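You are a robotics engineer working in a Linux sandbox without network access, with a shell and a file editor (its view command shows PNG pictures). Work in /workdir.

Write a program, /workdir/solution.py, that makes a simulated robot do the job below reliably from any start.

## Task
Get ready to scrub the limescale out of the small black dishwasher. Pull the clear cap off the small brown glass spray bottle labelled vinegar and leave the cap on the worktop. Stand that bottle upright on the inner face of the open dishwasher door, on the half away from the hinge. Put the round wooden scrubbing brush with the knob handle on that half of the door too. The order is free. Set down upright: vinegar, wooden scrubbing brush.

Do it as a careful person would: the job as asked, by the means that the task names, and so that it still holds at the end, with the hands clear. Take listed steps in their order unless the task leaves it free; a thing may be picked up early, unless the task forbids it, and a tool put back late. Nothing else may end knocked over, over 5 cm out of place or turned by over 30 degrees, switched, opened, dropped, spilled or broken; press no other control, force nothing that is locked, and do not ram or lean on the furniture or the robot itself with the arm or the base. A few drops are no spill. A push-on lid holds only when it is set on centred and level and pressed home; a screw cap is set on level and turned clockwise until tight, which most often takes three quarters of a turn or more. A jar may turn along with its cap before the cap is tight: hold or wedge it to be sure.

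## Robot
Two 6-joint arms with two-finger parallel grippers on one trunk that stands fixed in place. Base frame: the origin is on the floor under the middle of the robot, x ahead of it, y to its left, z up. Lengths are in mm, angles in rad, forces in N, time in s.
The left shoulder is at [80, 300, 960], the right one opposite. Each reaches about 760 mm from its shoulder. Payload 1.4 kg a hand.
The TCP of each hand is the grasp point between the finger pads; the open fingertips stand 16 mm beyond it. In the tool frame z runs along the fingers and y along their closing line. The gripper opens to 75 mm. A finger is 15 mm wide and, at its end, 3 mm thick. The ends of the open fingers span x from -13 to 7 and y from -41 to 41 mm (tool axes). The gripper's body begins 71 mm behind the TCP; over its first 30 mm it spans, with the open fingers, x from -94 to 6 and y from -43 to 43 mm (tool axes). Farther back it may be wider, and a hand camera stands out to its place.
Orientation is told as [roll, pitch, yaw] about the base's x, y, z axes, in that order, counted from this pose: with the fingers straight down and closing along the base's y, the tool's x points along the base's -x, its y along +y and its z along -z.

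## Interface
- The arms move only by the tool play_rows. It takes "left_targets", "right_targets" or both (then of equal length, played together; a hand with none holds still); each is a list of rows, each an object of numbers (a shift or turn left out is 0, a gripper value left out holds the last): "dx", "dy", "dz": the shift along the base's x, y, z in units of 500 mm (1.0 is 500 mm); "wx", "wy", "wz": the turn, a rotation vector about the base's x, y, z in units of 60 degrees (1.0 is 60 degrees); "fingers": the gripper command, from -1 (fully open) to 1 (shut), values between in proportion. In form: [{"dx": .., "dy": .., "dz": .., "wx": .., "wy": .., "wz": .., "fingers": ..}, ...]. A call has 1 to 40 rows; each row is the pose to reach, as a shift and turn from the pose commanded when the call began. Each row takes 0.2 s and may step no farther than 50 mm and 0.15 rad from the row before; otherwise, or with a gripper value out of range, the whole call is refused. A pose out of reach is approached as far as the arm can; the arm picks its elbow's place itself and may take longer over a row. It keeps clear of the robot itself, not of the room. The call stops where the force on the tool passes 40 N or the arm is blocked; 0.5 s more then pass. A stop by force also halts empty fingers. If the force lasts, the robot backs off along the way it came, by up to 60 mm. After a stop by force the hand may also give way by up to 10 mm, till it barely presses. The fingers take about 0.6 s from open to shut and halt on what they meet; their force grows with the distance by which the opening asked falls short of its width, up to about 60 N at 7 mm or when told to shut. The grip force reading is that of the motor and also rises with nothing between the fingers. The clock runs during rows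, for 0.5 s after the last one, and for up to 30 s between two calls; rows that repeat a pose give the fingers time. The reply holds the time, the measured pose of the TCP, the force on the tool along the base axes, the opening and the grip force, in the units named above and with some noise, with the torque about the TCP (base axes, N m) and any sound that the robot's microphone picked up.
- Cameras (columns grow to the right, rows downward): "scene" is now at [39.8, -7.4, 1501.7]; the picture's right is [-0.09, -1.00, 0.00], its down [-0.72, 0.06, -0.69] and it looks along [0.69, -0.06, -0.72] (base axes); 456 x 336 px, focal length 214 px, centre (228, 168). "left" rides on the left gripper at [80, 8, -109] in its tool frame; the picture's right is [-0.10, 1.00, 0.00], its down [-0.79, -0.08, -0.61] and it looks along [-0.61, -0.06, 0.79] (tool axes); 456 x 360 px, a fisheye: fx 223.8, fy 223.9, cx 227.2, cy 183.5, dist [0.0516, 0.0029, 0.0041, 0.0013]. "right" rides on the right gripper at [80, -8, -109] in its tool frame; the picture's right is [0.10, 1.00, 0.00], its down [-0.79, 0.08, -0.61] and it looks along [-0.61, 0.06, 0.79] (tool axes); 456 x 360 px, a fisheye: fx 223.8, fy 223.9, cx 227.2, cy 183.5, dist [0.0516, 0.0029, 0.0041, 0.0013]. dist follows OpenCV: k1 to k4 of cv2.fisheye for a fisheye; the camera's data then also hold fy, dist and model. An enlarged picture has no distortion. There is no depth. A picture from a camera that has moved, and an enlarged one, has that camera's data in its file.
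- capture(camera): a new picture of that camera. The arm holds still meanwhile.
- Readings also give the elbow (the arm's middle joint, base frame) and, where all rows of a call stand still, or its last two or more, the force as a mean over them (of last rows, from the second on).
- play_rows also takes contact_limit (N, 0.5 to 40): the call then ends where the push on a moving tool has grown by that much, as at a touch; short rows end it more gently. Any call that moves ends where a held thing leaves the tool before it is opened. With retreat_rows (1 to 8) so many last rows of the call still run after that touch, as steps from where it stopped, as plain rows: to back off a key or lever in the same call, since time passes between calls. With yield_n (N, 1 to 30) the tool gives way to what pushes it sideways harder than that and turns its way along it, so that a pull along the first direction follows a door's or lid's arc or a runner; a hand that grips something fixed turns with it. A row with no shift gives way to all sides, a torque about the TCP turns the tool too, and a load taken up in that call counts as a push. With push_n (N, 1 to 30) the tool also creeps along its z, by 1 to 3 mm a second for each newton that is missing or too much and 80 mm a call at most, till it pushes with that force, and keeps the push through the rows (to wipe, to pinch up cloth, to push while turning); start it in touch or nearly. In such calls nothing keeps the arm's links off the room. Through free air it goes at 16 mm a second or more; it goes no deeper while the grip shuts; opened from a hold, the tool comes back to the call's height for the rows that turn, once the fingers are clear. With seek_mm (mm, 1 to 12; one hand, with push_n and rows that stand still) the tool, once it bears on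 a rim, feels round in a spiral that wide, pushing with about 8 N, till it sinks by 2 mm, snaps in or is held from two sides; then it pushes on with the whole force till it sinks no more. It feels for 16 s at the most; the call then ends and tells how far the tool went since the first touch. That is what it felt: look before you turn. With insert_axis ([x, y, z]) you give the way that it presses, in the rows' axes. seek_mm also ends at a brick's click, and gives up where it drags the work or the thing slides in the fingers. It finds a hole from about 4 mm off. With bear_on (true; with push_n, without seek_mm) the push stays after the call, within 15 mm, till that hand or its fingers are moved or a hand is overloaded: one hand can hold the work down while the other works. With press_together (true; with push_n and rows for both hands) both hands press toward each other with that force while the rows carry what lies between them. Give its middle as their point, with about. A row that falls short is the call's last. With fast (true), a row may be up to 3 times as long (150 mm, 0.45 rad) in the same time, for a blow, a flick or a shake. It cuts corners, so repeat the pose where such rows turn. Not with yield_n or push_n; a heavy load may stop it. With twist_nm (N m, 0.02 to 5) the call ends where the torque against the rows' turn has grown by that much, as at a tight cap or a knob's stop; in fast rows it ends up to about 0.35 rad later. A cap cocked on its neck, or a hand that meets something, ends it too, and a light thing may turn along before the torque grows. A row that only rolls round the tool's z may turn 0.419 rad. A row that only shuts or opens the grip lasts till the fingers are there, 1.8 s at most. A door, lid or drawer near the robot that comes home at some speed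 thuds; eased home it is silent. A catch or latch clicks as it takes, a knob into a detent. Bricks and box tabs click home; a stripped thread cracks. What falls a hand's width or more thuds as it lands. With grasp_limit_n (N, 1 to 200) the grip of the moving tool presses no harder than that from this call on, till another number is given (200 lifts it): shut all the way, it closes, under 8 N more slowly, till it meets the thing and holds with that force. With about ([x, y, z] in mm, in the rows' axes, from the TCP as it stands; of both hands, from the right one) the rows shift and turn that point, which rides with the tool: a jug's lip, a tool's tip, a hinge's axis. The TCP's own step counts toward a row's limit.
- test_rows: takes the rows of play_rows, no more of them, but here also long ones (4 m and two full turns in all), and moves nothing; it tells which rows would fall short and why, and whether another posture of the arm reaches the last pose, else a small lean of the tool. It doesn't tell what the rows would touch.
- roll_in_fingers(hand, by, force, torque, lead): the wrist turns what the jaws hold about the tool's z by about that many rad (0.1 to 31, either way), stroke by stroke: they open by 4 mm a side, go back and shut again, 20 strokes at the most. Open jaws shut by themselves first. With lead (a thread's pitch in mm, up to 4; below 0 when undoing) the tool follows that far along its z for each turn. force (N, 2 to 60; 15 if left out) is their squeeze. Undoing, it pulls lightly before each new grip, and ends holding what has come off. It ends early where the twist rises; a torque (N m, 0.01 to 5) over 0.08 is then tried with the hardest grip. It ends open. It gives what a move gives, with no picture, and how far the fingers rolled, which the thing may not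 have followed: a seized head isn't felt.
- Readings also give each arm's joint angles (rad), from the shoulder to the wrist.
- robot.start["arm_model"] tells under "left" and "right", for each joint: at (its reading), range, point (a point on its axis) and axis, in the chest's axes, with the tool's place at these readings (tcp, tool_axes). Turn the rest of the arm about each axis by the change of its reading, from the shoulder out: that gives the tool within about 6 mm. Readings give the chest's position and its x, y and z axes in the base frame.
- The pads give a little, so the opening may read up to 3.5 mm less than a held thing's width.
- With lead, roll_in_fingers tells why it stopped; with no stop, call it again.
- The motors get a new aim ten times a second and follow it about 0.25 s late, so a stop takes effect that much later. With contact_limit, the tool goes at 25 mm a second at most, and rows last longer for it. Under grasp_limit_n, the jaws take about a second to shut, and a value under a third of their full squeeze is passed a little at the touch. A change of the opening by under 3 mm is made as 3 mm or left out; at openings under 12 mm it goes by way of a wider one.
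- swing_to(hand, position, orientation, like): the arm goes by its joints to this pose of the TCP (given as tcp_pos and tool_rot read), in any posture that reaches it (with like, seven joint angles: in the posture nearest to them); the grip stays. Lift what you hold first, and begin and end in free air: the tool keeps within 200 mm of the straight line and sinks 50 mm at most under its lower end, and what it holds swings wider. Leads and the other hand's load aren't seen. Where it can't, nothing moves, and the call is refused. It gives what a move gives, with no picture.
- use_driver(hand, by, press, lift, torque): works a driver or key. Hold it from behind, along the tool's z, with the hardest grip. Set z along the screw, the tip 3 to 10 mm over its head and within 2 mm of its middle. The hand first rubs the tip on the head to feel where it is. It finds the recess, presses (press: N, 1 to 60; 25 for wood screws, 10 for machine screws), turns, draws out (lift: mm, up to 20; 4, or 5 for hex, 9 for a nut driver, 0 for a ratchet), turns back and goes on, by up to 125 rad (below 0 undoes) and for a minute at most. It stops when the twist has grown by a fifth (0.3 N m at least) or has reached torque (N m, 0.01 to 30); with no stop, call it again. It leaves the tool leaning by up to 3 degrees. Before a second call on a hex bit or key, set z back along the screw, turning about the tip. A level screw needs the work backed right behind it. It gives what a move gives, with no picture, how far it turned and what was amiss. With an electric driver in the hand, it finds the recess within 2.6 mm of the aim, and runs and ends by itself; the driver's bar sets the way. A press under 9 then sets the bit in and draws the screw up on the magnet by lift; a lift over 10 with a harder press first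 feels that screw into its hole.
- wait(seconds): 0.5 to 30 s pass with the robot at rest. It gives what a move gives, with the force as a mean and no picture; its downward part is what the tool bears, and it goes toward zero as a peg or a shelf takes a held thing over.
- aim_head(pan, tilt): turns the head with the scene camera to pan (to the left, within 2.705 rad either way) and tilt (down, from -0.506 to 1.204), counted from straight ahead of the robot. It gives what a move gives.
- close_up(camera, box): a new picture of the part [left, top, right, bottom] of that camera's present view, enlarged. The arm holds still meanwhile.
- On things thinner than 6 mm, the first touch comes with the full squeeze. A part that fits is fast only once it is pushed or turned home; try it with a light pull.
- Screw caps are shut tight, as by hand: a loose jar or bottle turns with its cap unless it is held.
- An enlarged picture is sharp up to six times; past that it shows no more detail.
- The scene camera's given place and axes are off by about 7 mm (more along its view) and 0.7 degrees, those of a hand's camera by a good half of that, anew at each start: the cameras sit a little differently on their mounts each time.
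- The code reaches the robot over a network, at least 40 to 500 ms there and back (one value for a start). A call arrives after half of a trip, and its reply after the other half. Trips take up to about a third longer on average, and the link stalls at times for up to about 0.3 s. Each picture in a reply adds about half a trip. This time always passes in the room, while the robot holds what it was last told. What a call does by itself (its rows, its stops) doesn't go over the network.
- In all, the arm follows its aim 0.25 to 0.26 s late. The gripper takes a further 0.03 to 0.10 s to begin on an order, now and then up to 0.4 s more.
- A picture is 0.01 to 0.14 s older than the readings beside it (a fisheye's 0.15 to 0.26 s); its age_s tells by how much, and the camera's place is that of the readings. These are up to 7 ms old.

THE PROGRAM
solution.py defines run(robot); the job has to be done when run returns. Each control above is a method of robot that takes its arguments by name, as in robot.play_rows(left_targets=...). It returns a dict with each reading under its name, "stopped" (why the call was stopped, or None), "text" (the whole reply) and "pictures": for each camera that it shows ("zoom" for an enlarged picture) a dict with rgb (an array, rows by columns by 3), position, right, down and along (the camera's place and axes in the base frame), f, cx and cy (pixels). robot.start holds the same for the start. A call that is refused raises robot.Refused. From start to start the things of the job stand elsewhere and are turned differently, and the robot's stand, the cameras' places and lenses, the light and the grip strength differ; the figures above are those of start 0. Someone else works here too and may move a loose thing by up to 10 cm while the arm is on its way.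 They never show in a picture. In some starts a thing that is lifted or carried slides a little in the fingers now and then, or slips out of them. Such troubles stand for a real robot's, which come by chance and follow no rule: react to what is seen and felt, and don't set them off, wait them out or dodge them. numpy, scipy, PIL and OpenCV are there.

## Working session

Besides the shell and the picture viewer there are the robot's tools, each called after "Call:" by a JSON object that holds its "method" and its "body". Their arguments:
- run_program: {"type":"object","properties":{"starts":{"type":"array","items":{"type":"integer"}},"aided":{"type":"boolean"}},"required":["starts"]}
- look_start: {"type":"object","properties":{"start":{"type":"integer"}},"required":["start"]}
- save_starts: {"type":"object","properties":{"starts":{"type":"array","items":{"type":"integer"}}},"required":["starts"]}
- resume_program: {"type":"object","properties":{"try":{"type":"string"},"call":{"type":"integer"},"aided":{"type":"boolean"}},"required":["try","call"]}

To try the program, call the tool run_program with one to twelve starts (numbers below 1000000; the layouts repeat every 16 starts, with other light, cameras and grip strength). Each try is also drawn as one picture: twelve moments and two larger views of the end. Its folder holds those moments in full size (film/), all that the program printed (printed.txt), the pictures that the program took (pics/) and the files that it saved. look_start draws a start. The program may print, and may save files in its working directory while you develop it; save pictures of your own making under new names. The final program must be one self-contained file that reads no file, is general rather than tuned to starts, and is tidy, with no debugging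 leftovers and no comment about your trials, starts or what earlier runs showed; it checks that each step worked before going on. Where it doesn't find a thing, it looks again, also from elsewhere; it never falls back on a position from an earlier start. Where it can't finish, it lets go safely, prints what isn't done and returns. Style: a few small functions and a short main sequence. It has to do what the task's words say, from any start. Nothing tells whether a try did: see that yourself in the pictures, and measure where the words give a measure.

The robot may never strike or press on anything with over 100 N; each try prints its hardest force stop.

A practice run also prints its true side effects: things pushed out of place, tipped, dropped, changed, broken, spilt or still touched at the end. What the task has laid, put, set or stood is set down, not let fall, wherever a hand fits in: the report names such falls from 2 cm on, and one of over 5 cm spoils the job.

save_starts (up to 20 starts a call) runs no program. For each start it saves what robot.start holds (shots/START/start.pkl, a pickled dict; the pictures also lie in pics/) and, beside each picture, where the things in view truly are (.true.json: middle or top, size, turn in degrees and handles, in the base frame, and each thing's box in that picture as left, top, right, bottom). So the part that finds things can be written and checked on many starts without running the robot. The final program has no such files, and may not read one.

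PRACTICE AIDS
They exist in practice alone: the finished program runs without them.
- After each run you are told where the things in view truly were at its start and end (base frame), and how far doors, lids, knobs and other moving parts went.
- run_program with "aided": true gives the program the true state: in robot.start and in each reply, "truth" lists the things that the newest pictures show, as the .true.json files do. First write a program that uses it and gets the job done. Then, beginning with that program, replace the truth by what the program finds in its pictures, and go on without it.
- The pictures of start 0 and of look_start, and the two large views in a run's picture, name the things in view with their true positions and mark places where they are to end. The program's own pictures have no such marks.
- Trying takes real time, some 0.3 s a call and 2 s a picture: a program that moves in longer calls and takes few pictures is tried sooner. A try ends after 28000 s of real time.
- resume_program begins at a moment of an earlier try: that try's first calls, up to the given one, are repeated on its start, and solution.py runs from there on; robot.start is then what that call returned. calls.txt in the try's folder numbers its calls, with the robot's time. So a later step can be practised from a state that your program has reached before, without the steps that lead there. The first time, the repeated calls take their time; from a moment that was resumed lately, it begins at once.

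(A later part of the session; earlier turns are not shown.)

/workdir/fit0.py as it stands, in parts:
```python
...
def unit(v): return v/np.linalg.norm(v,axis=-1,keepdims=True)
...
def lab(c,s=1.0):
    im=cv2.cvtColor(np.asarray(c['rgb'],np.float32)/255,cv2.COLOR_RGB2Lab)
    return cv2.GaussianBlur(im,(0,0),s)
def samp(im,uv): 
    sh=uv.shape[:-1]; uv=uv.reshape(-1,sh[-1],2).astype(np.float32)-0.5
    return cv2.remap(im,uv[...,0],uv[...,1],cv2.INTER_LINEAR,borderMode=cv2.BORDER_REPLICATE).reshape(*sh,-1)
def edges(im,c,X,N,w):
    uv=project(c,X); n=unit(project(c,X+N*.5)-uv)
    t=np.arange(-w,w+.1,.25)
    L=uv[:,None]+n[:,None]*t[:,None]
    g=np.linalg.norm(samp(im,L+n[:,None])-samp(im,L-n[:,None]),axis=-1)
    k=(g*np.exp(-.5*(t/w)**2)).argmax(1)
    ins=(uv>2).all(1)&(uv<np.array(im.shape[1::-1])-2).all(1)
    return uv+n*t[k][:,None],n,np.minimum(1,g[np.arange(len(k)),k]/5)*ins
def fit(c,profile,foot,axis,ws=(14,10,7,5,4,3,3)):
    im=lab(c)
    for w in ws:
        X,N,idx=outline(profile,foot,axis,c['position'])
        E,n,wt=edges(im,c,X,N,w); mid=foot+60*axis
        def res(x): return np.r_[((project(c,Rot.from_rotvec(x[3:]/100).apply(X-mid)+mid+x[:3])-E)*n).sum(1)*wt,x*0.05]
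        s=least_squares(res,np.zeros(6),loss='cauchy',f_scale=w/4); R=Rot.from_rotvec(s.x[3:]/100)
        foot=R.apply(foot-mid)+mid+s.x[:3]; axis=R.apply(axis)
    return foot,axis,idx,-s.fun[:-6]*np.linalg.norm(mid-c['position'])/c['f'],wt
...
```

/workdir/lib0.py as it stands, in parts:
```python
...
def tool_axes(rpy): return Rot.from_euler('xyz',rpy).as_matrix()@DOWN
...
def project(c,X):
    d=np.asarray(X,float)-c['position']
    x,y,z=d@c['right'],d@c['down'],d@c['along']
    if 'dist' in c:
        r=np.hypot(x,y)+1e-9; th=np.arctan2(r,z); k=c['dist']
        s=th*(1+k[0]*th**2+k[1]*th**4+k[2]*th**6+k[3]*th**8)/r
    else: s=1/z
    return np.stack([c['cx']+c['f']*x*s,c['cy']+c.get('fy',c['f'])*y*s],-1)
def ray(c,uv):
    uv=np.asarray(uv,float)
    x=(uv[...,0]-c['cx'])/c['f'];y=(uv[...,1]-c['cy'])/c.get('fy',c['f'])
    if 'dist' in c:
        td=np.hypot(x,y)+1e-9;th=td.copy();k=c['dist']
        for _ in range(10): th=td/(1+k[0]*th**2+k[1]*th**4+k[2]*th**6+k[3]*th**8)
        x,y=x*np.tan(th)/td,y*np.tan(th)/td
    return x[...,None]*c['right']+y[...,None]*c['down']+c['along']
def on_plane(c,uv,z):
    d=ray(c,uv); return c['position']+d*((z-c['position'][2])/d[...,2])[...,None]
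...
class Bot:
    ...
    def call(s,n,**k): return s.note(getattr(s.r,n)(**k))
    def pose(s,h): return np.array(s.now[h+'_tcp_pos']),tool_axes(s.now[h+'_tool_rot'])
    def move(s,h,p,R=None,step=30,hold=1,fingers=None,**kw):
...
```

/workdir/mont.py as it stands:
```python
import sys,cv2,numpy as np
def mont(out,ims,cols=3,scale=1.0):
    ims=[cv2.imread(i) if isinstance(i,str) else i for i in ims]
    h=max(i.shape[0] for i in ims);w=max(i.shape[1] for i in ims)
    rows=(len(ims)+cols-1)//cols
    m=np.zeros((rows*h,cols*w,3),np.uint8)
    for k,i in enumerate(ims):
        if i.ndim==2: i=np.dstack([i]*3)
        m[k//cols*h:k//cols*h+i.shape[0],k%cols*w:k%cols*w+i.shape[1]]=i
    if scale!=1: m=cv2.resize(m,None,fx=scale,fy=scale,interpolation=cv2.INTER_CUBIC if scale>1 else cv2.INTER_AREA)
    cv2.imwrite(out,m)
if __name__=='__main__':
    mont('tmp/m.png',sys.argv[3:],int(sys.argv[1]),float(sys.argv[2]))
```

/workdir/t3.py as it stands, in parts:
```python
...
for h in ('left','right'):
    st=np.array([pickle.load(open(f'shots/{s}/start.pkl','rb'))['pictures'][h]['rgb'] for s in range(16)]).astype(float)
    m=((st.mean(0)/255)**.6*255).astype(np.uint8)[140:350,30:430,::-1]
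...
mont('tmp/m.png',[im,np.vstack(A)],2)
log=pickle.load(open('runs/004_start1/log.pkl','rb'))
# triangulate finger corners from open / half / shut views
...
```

View /workdir/tmp/m.png

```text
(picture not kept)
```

```bash
cd /workdir; cat > t4.py <<'E'
from fit0 import *
from mont import mont
np.set_printoptions(precision=1,suppress=True,linewidth=200)
def totool(c,p,R):
    c=dict(c); c['position']=(c['position']-p)@R
    for k in ('right','down','along'): c[k]=c[k]@R
    return c
pics=[]
for h in ('right','left'):
  for s in range(16):
    d=pickle.load(open(f'shots/{s}/start.pkl','rb'))
    pics.append([totool(d['pictures'][h],np.array(d[h+'_tcp_pos']),tool_axes(d[h+'_tool_rot'])),75,len(pics)])
log=pickle.load(open('runs/004_start1/log.pkl','rb'))
for (p,R),c,z,g in log[8:10]: pics.append([totool(c,p,R),g,1])
c=pics[0][0]; print(c['position'],pics[16][0]['position'])
def onz(uv,z): return on_plane(c,uv,z)
def ony(uv,y): d=ray(c,uv); return c['position']+d*(y-c['position'][1])/d[1]
M=np.array([onz((358,250),-45),onz((330,215),-22),onz((305,185),-2),onz((287,157),16),onz((282,157),16),ony((279,180),37.5),ony((279,215),37.5),ony((279,250),37.5)])
print(M)
def pts(M,g):
    X=[];T=[]
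    for i,n in enumerate((6,6,8,2,6,6,6)):
        for t in (np.arange(n)+.5)/n: X.append(M[i]*(1-t)+M[i+1]*t); T.append(M[i+1]-M[i])
    X=np.array(X)-[0,(75-g)/2,0];T=np.array(T)
    return np.vstack([X,X*[1,-1,1]]),np.vstack([T,T*[1,-1,1]])
ims=[lab(p[0],.7) for p in pics]
off=np.zeros((32,3))
G=np.array([[a,b,d] for a in np.arange(-8,8.1,1) for b in np.arange(-8,8.1,1) for d in np.arange(-10,10.1,2)])
for (c,g,k),im in zip(pics[:32],ims):
    X,T=pts(M,g); N=unit(np.cross(T,X-c['position'])); n=unit(project(c,X+N*.5)-project(c,X))
    O=G@np.array([c['right'],c['down'],c['along']]); uv=project(c,X+O[:,None])
    sc=np.minimum(np.linalg.norm(samp(im,uv+n*1.5)-samp(im,uv-n*1.5),axis=-1),12).mean(1); off[k]=O[sc.argmax()]
M0=M.copy()
for w in (6,5,4,3,3,2,2,2):
    obs=[]
    for (c,g,k),im in zip(pics,ims):
        X,T=pts(M,g); obs.append(edges(im,c,X+off[k],unit(np.cross(T,X-c['position'])),w))
    def res(x):
        M=x[:24].reshape(8,3); off=x[24:].reshape(-1,3)
        r=[((project(c,pts(M,g)[0]+off[k])-E)*n).sum(1)*wt for (c,g,k),(E,n,wt) in zip(pics,obs)]
        return np.r_[np.hstack(r),off.ravel()*.1,(M-M0).ravel()*.03,(M[3:5,2]-16)*3]
    x=least_squares(res,np.r_[M.ravel(),off.ravel()],loss='soft_l1',f_scale=.5,max_nfev=8).x
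    M=x[:24].reshape(8,3); off=x[24:].reshape(-1,3)
print(np.round(M,1).tolist()); print(off.T, off.std(0), np.median(abs(res(x))))
out=[]
for i in (0,3,5,16,20,24,26,32,33):
    c,g,k=pics[i]; im=cv2.resize(np.ascontiguousarray(c['rgb'][...,::-1]),None,fx=2,fy=2,interpolation=cv2.INTER_CUBIC)
    for u in project(c,pts(M,g)[0]+off[k]): cv2.circle(im,(int(u[0]*2),int(u[1]*2)),1,(0,255,0),-1)
    out.append(im[260:560,150:770])
mont('tmp/m.png',out,3)
E
python3 t4.py
```

```text
[  80.5   -7.7 -109.7] [  80.6    8.3 -108.1]
[[ -9.3  75.3 -45. ]
 [ -4.8  62.7 -22. ]
 [  1.2  49.6  -2. ]
 [  9.8  39.3  16. ]
 [  9.4  35.8  16. ]
 [ -8.1  37.5  13.9]
 [-22.7  37.5  -6. ]
 [-35.2  37.5 -25.7]]
[[5.3, 68.3, -66.3], [6.2, 48.7, -19.8], [5.9, 45.2, -10.6], [6.4, 40.0, 16.0], [5.7, 37.6, 16.0], [-4.9, 37.7, 16.7], [-17.9, 37.7, 2.7], [-38.9, 39.1, -21.1]]
[[-1.7  0.5  3.1 -3.1  2.2 -0.6 -4.4  6.9  0.4 -2.5  0.7  1.4  0.9  2.7  7.2  4.3 -5.  -2.  -1.5 -1.4  4.8  2.6 -3.7 -8.5 -0.4 -1.4 -4.  -0.5  0.1  2.6  1.8  1. ]
 [-1.1 -0.3 -2.7  0.7 -1.9  3.7  2.7 -3.5  0.  -0.3 -2.1  1.8  4.2  2.2  2.   0.2 -2.9 -1.2 -6.5  2.7  0.6  2.  -1.9  0.4  1.5 -4.1 -1.   1.1 -3.9  2.4  3.3 -1.5]
 [-2.4 -8.7  6.   1.4 -2.2 -3.   2.9 -5.7  3.2  2.9 -1.8 -6.4 -5.8 -3.2 -4.2 -4.7  2.9  2.3  2.3  6.7 -4.7 -2.3  4.1  5.9 -2.1  2.9  3.   4.4  1.5 -1.8 -7.4  2. ]] [3.3 2.5 4.2] 0.20789641139970735
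```

View /workdir/tmp/m.png

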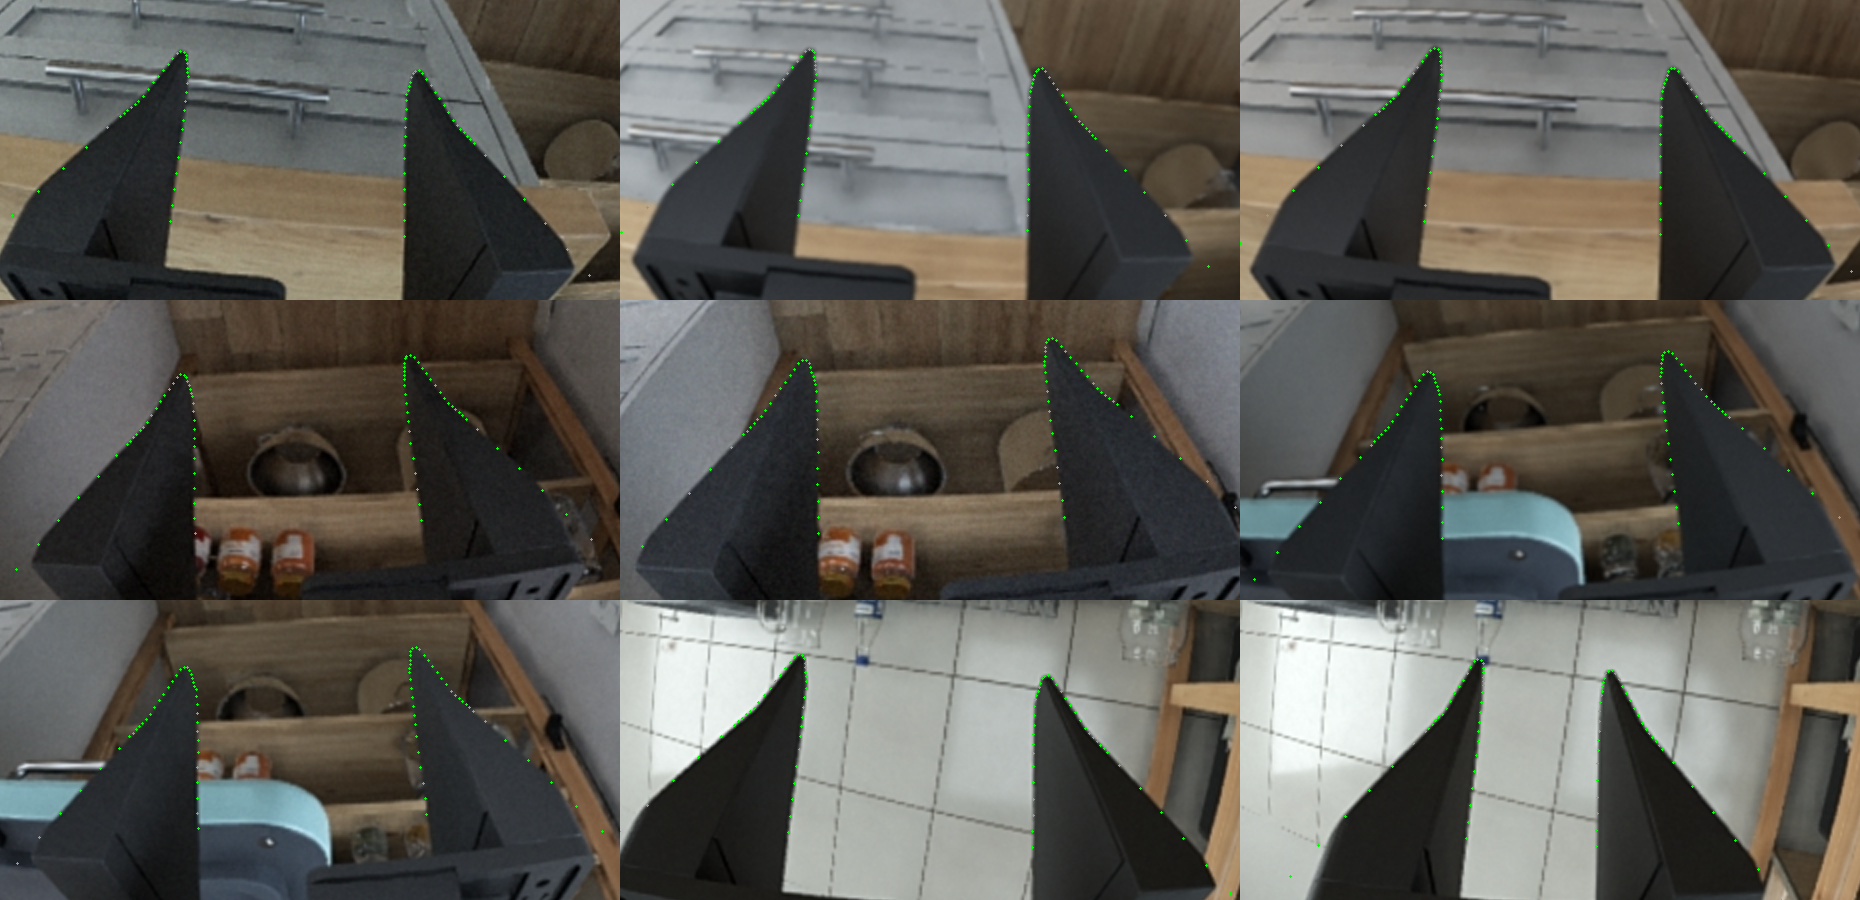

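```bash
cd /workdir; mkdir -p src; cat > src/a_vision.py <<'E'
"""Uncap the vinegar mister and stand it and the scrubbing brush on the open dishwasher door.

Things are found by fitting their known outlines to the edges in a picture: roughly with the
head camera, then with a hand's camera relative to its own fingers. The right hand fetches both
things. The left hand takes the bottle over, holds it while the right pulls the cap, and sets it
down. Lengths are in mm; headings and dips (fingers below the horizontal) are in degrees.
"""
from collections import namedtuple

import cv2
import numpy as np
from scipy.optimize import least_squares
from scipy.spatial.distance import cdist
from scipy.spatial.transform import Rotation

UP = np.array([0.0, 0.0, 1.0])
LEVEL = np.eye(3)
FINGERS_DOWN = np.diag([-1.0, 1.0, -1.0])
WORKTOP_Z, DOOR_Z = 860.0, 1008.0

Fit = namedtuple("Fit", "origin axes score")


class Trouble(Exception):
    """A step did not work."""


# ---------------------------------------------------------------- geometry and outlines

def unit(v):
    return v / np.linalg.norm(v, axis=-1, keepdims=True)


def turn(vector):
    return Rotation.from_rotvec(vector).as_matrix()


def grid(spans, steps):
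    """All offsets within +-spans, at the given steps."""
    ticks = [np.arange(-(span // step), span // step + 1) * step for span, step in zip(spans, steps)]
    return np.stack(np.meshgrid(*ticks, indexing="ij"), -1).reshape(-1, 3).astype(float)


def silhouette(profile, eye):
    """Points and tangents of the outline of a turned solid [(radius, height)], seen from eye."""
    angle = np.linspace(0, 2 * np.pi, 48, endpoint=False)
    rays = np.array([np.c_[r * np.cos(angle), r * np.sin(angle), 0 * angle + h] for r, h in profile]) - eye
    view = unit(rays[[0, -1]].mean((0, 1)))
    side = unit(np.cross(view, UP))
    plane = np.array([side, np.cross(side, view)])
    depth = rays @ view
    scale = 8 * depth.mean()
    flat = rays @ plane.T / depth[..., None] * scale
    corner = flat.min((0, 1)) - 2
    pixels = np.round(flat - corner).astype(np.int32)
    mask = np.zeros(pixels.max((0, 1))[::-1] + 3, np.uint8)
    for rings in zip(pixels, pixels[1:]):
        cv2.fillConvexPoly(mask, cv2.convexHull(np.vstack(rings)), 1)
    line = cv2.findContours(mask, cv2.RETR_EXTERNAL, cv2.CHAIN_APPROX_NONE)[0][0][:, 0] + corner
    tangents = (np.roll(line, -6, 0) - np.roll(line, 6, 0))[::20] @ plane
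    depths = depth.ravel()[cdist(line[::20], flat.reshape(-1, 2)).argmin(1)]
    return eye + (view + line[::20] @ plane / scale) * depths[:, None], unit(tangents)


def turned(*profiles):
    """The shape (eye -> outline) of turned solids on one axis."""
    return lambda eye: [np.vstack(part) for part in zip(*(silhouette(p, eye) for p in profiles))]


def wire(step, *lines):
    """The shape (eye -> outline) of fixed polylines."""
    rows = []
    for line in map(np.array, lines):
        for a, b in zip(line, line[1:]):
            count = max(1, round(np.linalg.norm(b - a) / step))
            rows += [(a + (b - a) * (i + 0.5) / count, unit(b - a)) for i in range(count)]
    return lambda eye: np.array(rows).swapaxes(0, 1)


def rounded(x, y, half_x, half_y, radius):
    """A level rounded rectangle."""
    line = [(x + sx * (half_x - radius) + radius * np.cos(a), y + sy * (half_y - radius) + radius * np.sin(a), 0)
            for k, (sx, sy) in enumerate([(1, 1), (-1, 1), (-1, -1), (1, -1)])
            for a in np.linspace(k, k + 1, 7) * np.pi / 2]
    return line + line[:1]


FINGER = np.array([(5.7, 59.5, -45.4), (6.2, 48.7, -19.8), (5.9, 45.2, -10.6), (6.4, 40, 16),
                   (5.7, 37.6, 16), (-4.9, 37.7, 16.7), (-17.9, 37.7, 2.7), (-38.9, 39.1, -21.1)])
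OPEN_FINGERS = wire(2.5, FINGER, FINGER * [1, -1, 1])
# The door's edge and window, about the middle of the flat part of its outer half.
DOOR = wire(10, rounded(76, 0, 189, 166, 50), rounded(125, -30, 60, 60, 48))

Thing = namedtuple("Thing", "name shape height")
BOTTLE = Thing("bottle", turned([
    (20, 0), (22.5, 3), (22.5, 66), (20.5, 73), (15.5, 79.5), (8.8, 83.5), (8.8, 87.3), (11.5, 87.3),
    (11.5, 102), (7.3, 104), (7.3, 111.5), (5.7, 112), (5.7, 127)]), 133)
BRUSH = Thing("brush", turned([
    (21, 24), (22.5, 27.5), (22, 37), (10.7, 48), (10.2, 61), (15.3, 81.5), (12, 91.5), (7, 94)]), 94)
CAP = Thing("cap", turned([(10.7, 0), (10.2, 2), (9.4, 27), (8, 29)]), 29)


# ---------------------------------------------------------------- fitting outlines to pictures

def camera_axes(picture):
    return np.c_[picture["right"], picture["down"], picture["along"]]


def project(picture, points):
    local = (points - picture["position"]) @ camera_axes(picture)
    if "dist" in picture:
        off_axis = np.linalg.norm(local[..., :2], axis=-1) + 1e-9
        angle = np.arctan2(off_axis, local[..., 2])
        scale = angle * np.polyval([*picture["dist"][::-1], 1], angle ** 2) / off_axis
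    else:
        scale = 1 / local[..., 2]
    focal = [picture["f"], picture.get("fy", picture["f"])]
    return local[..., :2] * scale[..., None] * focal + [picture["cx"], picture["cy"]]


def sample(image, pixels, border=cv2.BORDER_CONSTANT):
    return cv2.remap(image, np.float32(pixels - 0.5), None, cv2.INTER_LINEAR, borderMode=border)


def colours(picture, blur):
    lab = cv2.cvtColor(np.float32(picture["rgb"]) / 255, cv2.COLOR_RGB2Lab)
    return cv2.GaussianBlur(lab * np.float32([1, 1.5, 1.5]), (0, 0), blur)


def edge_field(picture, blur):
    """Each pixel's edge direction as a doubled angle, of length near 1 on a clear edge."""
    lab = colours(picture, blur)
    gx, gy = (cv2.Sobel(lab, cv2.CV_32F, *order, scale=blur / 8) for order in ((1, 0), (0, 1)))
    xx, yy, xy = ((a * b).sum(2) for a, b in ((gx, gx), (gy, gy), (gx, gy)))
    return np.dstack([xx - yy, 2 * xy]) / (xx + yy + 1)[..., None]


def outline(picture, shape, origin, axes):
    """A placed shape's outline points, and their normals in the picture."""
    points, tangents = shape((picture["position"] - origin) @ axes)
    points = origin + points @ axes.T
    along = unit(project(picture, points + tangents @ axes.T) - project(picture, points))
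    return points, along[:, ::-1] * [1, -1]


def agreement(picture, field, shape, origin, axes, offsets):
    """How well the outline lies on the picture's edges (up to 1) at each offset."""
    points, normals = outline(picture, shape, origin, axes)
    doubled = np.c_[normals[:, 0] ** 2 - normals[:, 1] ** 2, 2 * normals.prod(1)]
    return np.concatenate([np.einsum("ijk,jk->i", sample(field, project(picture, points + part[:, None])), doubled)
                           for part in np.array_split(offsets, len(offsets) // 1000 + 1)]) / len(points)


def refine(picture, shape, origin, axes, slack):
    """Pull the outline onto the nearest edges; slack is the play in x, y, z (mm) and about them (rad)."""
    lab, total = colours(picture, 0.7), np.zeros(6)
    for width in (5, 4, 3, 2, 2):
        points, normals = outline(picture, shape, origin, axes)
        across = np.arange(-width, width + 0.1, 0.2)
        lines = project(picture, points)[:, None] + normals[:, None] * across[:, None]
        inner, outer = (sample(lab, lines + s * normals[:, None], cv2.BORDER_REPLICATE) for s in (-0.8, 0.8))
        contrast = np.linalg.norm(outer - inner, axis=-1) * np.exp(-0.3 * (across / width) ** 2)
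        edges = lines[np.arange(len(lines)), contrast.argmax(1)]
        weight = np.minimum(contrast.max(1) / 6, 1) * ((edges > 2) & (edges + 2 < lab.shape[1::-1])).all(1)
        middle = points.mean(0)

        def moved(x, p):
            return (p - middle) @ turn((x * slack)[3:]).T + middle + (x * slack)[:3]

        def misfit(x):
            gap = ((project(picture, moved(x, points)) - edges) * normals).sum(1)
            return np.r_[2 * weight * gap / np.hypot(1, 2.5 * gap / width), total + x]

        x = least_squares(misfit, np.zeros(6), max_nfev=8).x
        origin, axes, total = moved(x, origin), turn((x * slack)[3:]) @ axes, total + x
    return Fit(origin, axes, agreement(picture, edge_field(picture, 1), shape, origin, axes, np.zeros((1, 3)))[0])


def match(picture, shape, origin, attitudes, offsets, slack):
    """The best fit of a shape, searched over the given attitudes and offsets from origin."""
    field, rough = edge_field(picture, 1.6), []
    for axes in attitudes:
        scores = agreement(picture, field, shape, origin, axes, offsets)
        rough.append(Fit(origin + offsets[scores.argmax()], axes, scores.max()))
    rough.sort(key=lambda fit: -fit.score)
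    return max((refine(picture, shape, fit.origin, fit.axes, slack) for fit in rough[:2]), key=lambda fit: fit.score)


def locate(picture, thing, foot, axes, span):
    """A thing's place and lean, searched within span of where it is expected."""
    ray = foot + axes[:, 2] * thing.height / 2 - picture["position"]
    view, side = unit(ray), unit(np.cross(ray, UP))
    step = 2.5 * np.linalg.norm(ray) / picture["f"]
    offsets = grid([span] * 3, [step, step, np.linalg.norm(ray) / 25]) @ [side, np.cross(side, view), view]
    attitudes = [turn(view * lean) @ axes for lean in np.radians([-8, -4, 0, 4, 8])]
    return match(picture, thing.shape, foot, attitudes, offsets, [10, 10, 10, 0.04, 0.04, 0])
E
cat > dbg.py <<'E'
import numpy as np,cv2,pickle,json,glob,time
from mont import mont
from lib0 import loadpic,tool_axes
exec(open('/workdir/src/a_vision.py').read())
np.set_printoptions(precision=1,suppress=True,linewidth=200)
def draw(c,shape,fit,k=1,im=None):
    if im is None: im=cv2.resize(np.ascontiguousarray(c['rgb'][...,::-1]),None,fx=k,fy=k,interpolation=cv2.INTER_CUBIC)
    for u in project(c,outline(c,shape,fit[0],fit[1])[0]): cv2.circle(im,(int(u[0]*k),int(u[1]*k)),1,(0,255,0),-1)
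    return im
def truth(s): return {t['name']:t for t in json.load(open(f'/workdir/shots/{s%16}/pics/000_scene.true.json'))['things']}
E
cat > t5.py <<'E'
from dbg import *
log=pickle.load(open('runs/004_start1/log.pkl','rb'))
for pose,c,z,o in log[:8]:
    th=BRUSH if o[2]<910 else BOTTLE; f0=np.r_[o[:2],860]
    for p in (c,z):
        t=time.time(); f=locate(p,th,f0+[0,0,10 if p is c else 20],LEVEL,35 if p is c else 15)
        print(th.name,f.origin+f.axes[:,2]*90-f0-[0,0,90],np.degrees(f.axes[:2,2]),round(f.score,2),round(time.time()-t,1),end=' | ')
    print()
for s in range(16):
    d=pickle.load(open(f'shots/{s}/start.pkl','rb')); p=d['pictures']['scene']
    f=match(p,DOOR,np.array([540,220,DOOR_Z]),[LEVEL],grid([180,200,0],[5,5,1]),[10,10,0,0,0,.03])
    print(s,f.origin-truth(s)['open dishwasher door']['top'],round(f.score,2),round(np.degrees(f.axes[1,0]),1),end=' ')
    for h in ('left','right'):
        R=tool_axes(d[h+'_tool_rot']);o=np.array(d[h+'_tcp_pos'])
        f=match(d['pictures'][h],OPEN_FINGERS,o,[R],grid([14]*3,[1.5]*3),[5,5,5,.005,.005,.005]); print((f.origin-o)@R,round(f.score,2),end=' ')
    print()
E
python3 t5.py
```

```text
brush [-0.3  7.9 20.8] [ 0.5 -1.5] 0.79 0.4 | brush [-5.2  6.1 22.1] [-2.7 -3.1] 0.79 0.1 | 
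brush [-9.7  1.1 20.2] [-2.  -2.2] 0.82 0.4 | brush [-10.8   0.3  20.7] [-2.  -2.8] 0.76 0.1 | 
brush [-13.9   0.1  21.7] [-1.2 -1.7] 0.75 0.4 | brush [-14.3  -0.2  21.6] [-0.4 -1.7] 0.73 0.1 | 
brush [-17.    0.2  23.3] [-0.3 -1.2] 0.71 0.3 | brush [-17.5   0.1  23.2] [-0. -1.] 0.72 0.1 | 
bottle [ 6.3  6.3 16.2] [-1.7 -1.6] 0.8 0.3 | bottle [ 0.8  5.6 19.5] [-2.8 -2. ] 0.84 0.1 | 
bottle [-6.6  1.3 18.8] [-4.  -2.1] 0.8 0.5 | bottle [-9.4  1.1 19.5] [-4.4 -2.1] 0.82 0.2 | 
bottle [-10.3   0.8  21. ] [-4.6 -1.8] 0.85 0.6 | bottle [-11.4   0.8  21.4] [-3.8 -1.6] 0.82 0.2 | 
bottle [-11.8   2.8  22.8] [-4.8 -1.6] 0.86 0.5 | bottle [-13.6   2.7  23.2] [-4.1 -1.3] 0.9 0.2 | 
0 [1.4 0.9 0. ] 0.79 -0.8 [-4.8 -2.9  2.7] 0.83 [-1.7 -1.  -2.4] 0.95 
1 [-2.1  4.6  0. ] 0.71 -0.2 [-1.9 -1.3  2.4] 0.91 [ 0.9 -0.5 -8.9] 0.95 
2 [-0.8  0.7  0. ] 0.72 -1.1 [-1.4 -6.5  2.2] 0.88 [ 3.2 -2.8  6. ] 0.94 
3 [-15.5  -6.6   0. ] 0.76 -0.6 [-1.4  2.8  6.8] 0.91 [-3.   0.6  1.2] 0.94 
4 [-6.4 -5.7  0. ] 0.76 -0.8 [ 4.8  0.6 -4.7] 0.88 [ 2.1 -2.  -2.2] 0.95 
5 [ -8.6 -10.9   0. ] 0.74 -0.2 [ 2.7  2.  -2.2] 0.89 [-0.5  3.7 -2.9] 0.96 
6 [-19.8   0.2   0. ] 0.75 0.4 [-3.6 -2.   4.2] 0.89 [-4.2  2.8  2.7] 0.94 
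7 [ 2.4 -7.5  0. ] 0.77 -0.4 [-8.3  0.4  5.8] 0.83 [ 7.  -3.6 -5.8] 0.98 
8 [-4.  -7.3  0. ] 0.82 -0.7 [-0.3  1.6 -2.3] 0.75 [ 0.5 -0.1  3.3] 0.97 
9 [-8.9 -1.8  0. ] 0.73 0.2 [-1.3 -4.1  2.8] 0.91 [-2.5 -0.4  3.1] 0.95 
10 [ 1.  -5.1  0. ] 0.81 0.2 [-3.9 -1.   2.9] 0.78 [ 0.8 -2.1 -1.9] 0.98 
11 [-0.9  7.4  0. ] 0.81 -0.2 [-0.4  1.2  4.3] 0.81 [ 1.5  1.7 -6.7] 0.98 
12 [10.1  0.8  0. ] 0.7 0.7 [ 0.2 -4.   1.4] 0.85 [ 1.   4.2 -5.7] 0.95 
13 [-11.6 -14.5   0. ] 0.81 -0.5 [ 2.7  2.4 -1.9] 0.89 [ 2.7  2.2 -3.5] 0.97 
14 [ 7.  -2.9  0. ] 0.65 0.0 [ 1.8  3.3 -7.2] 0.87 [ 7.2  2.  -4.4] 0.92 
15 [  4.6 -14.2   0. ] 0.69 -0.5 [ 1.1 -1.6  2.1] 0.91 [ 4.4  0.2 -4.7] 0.93 
```

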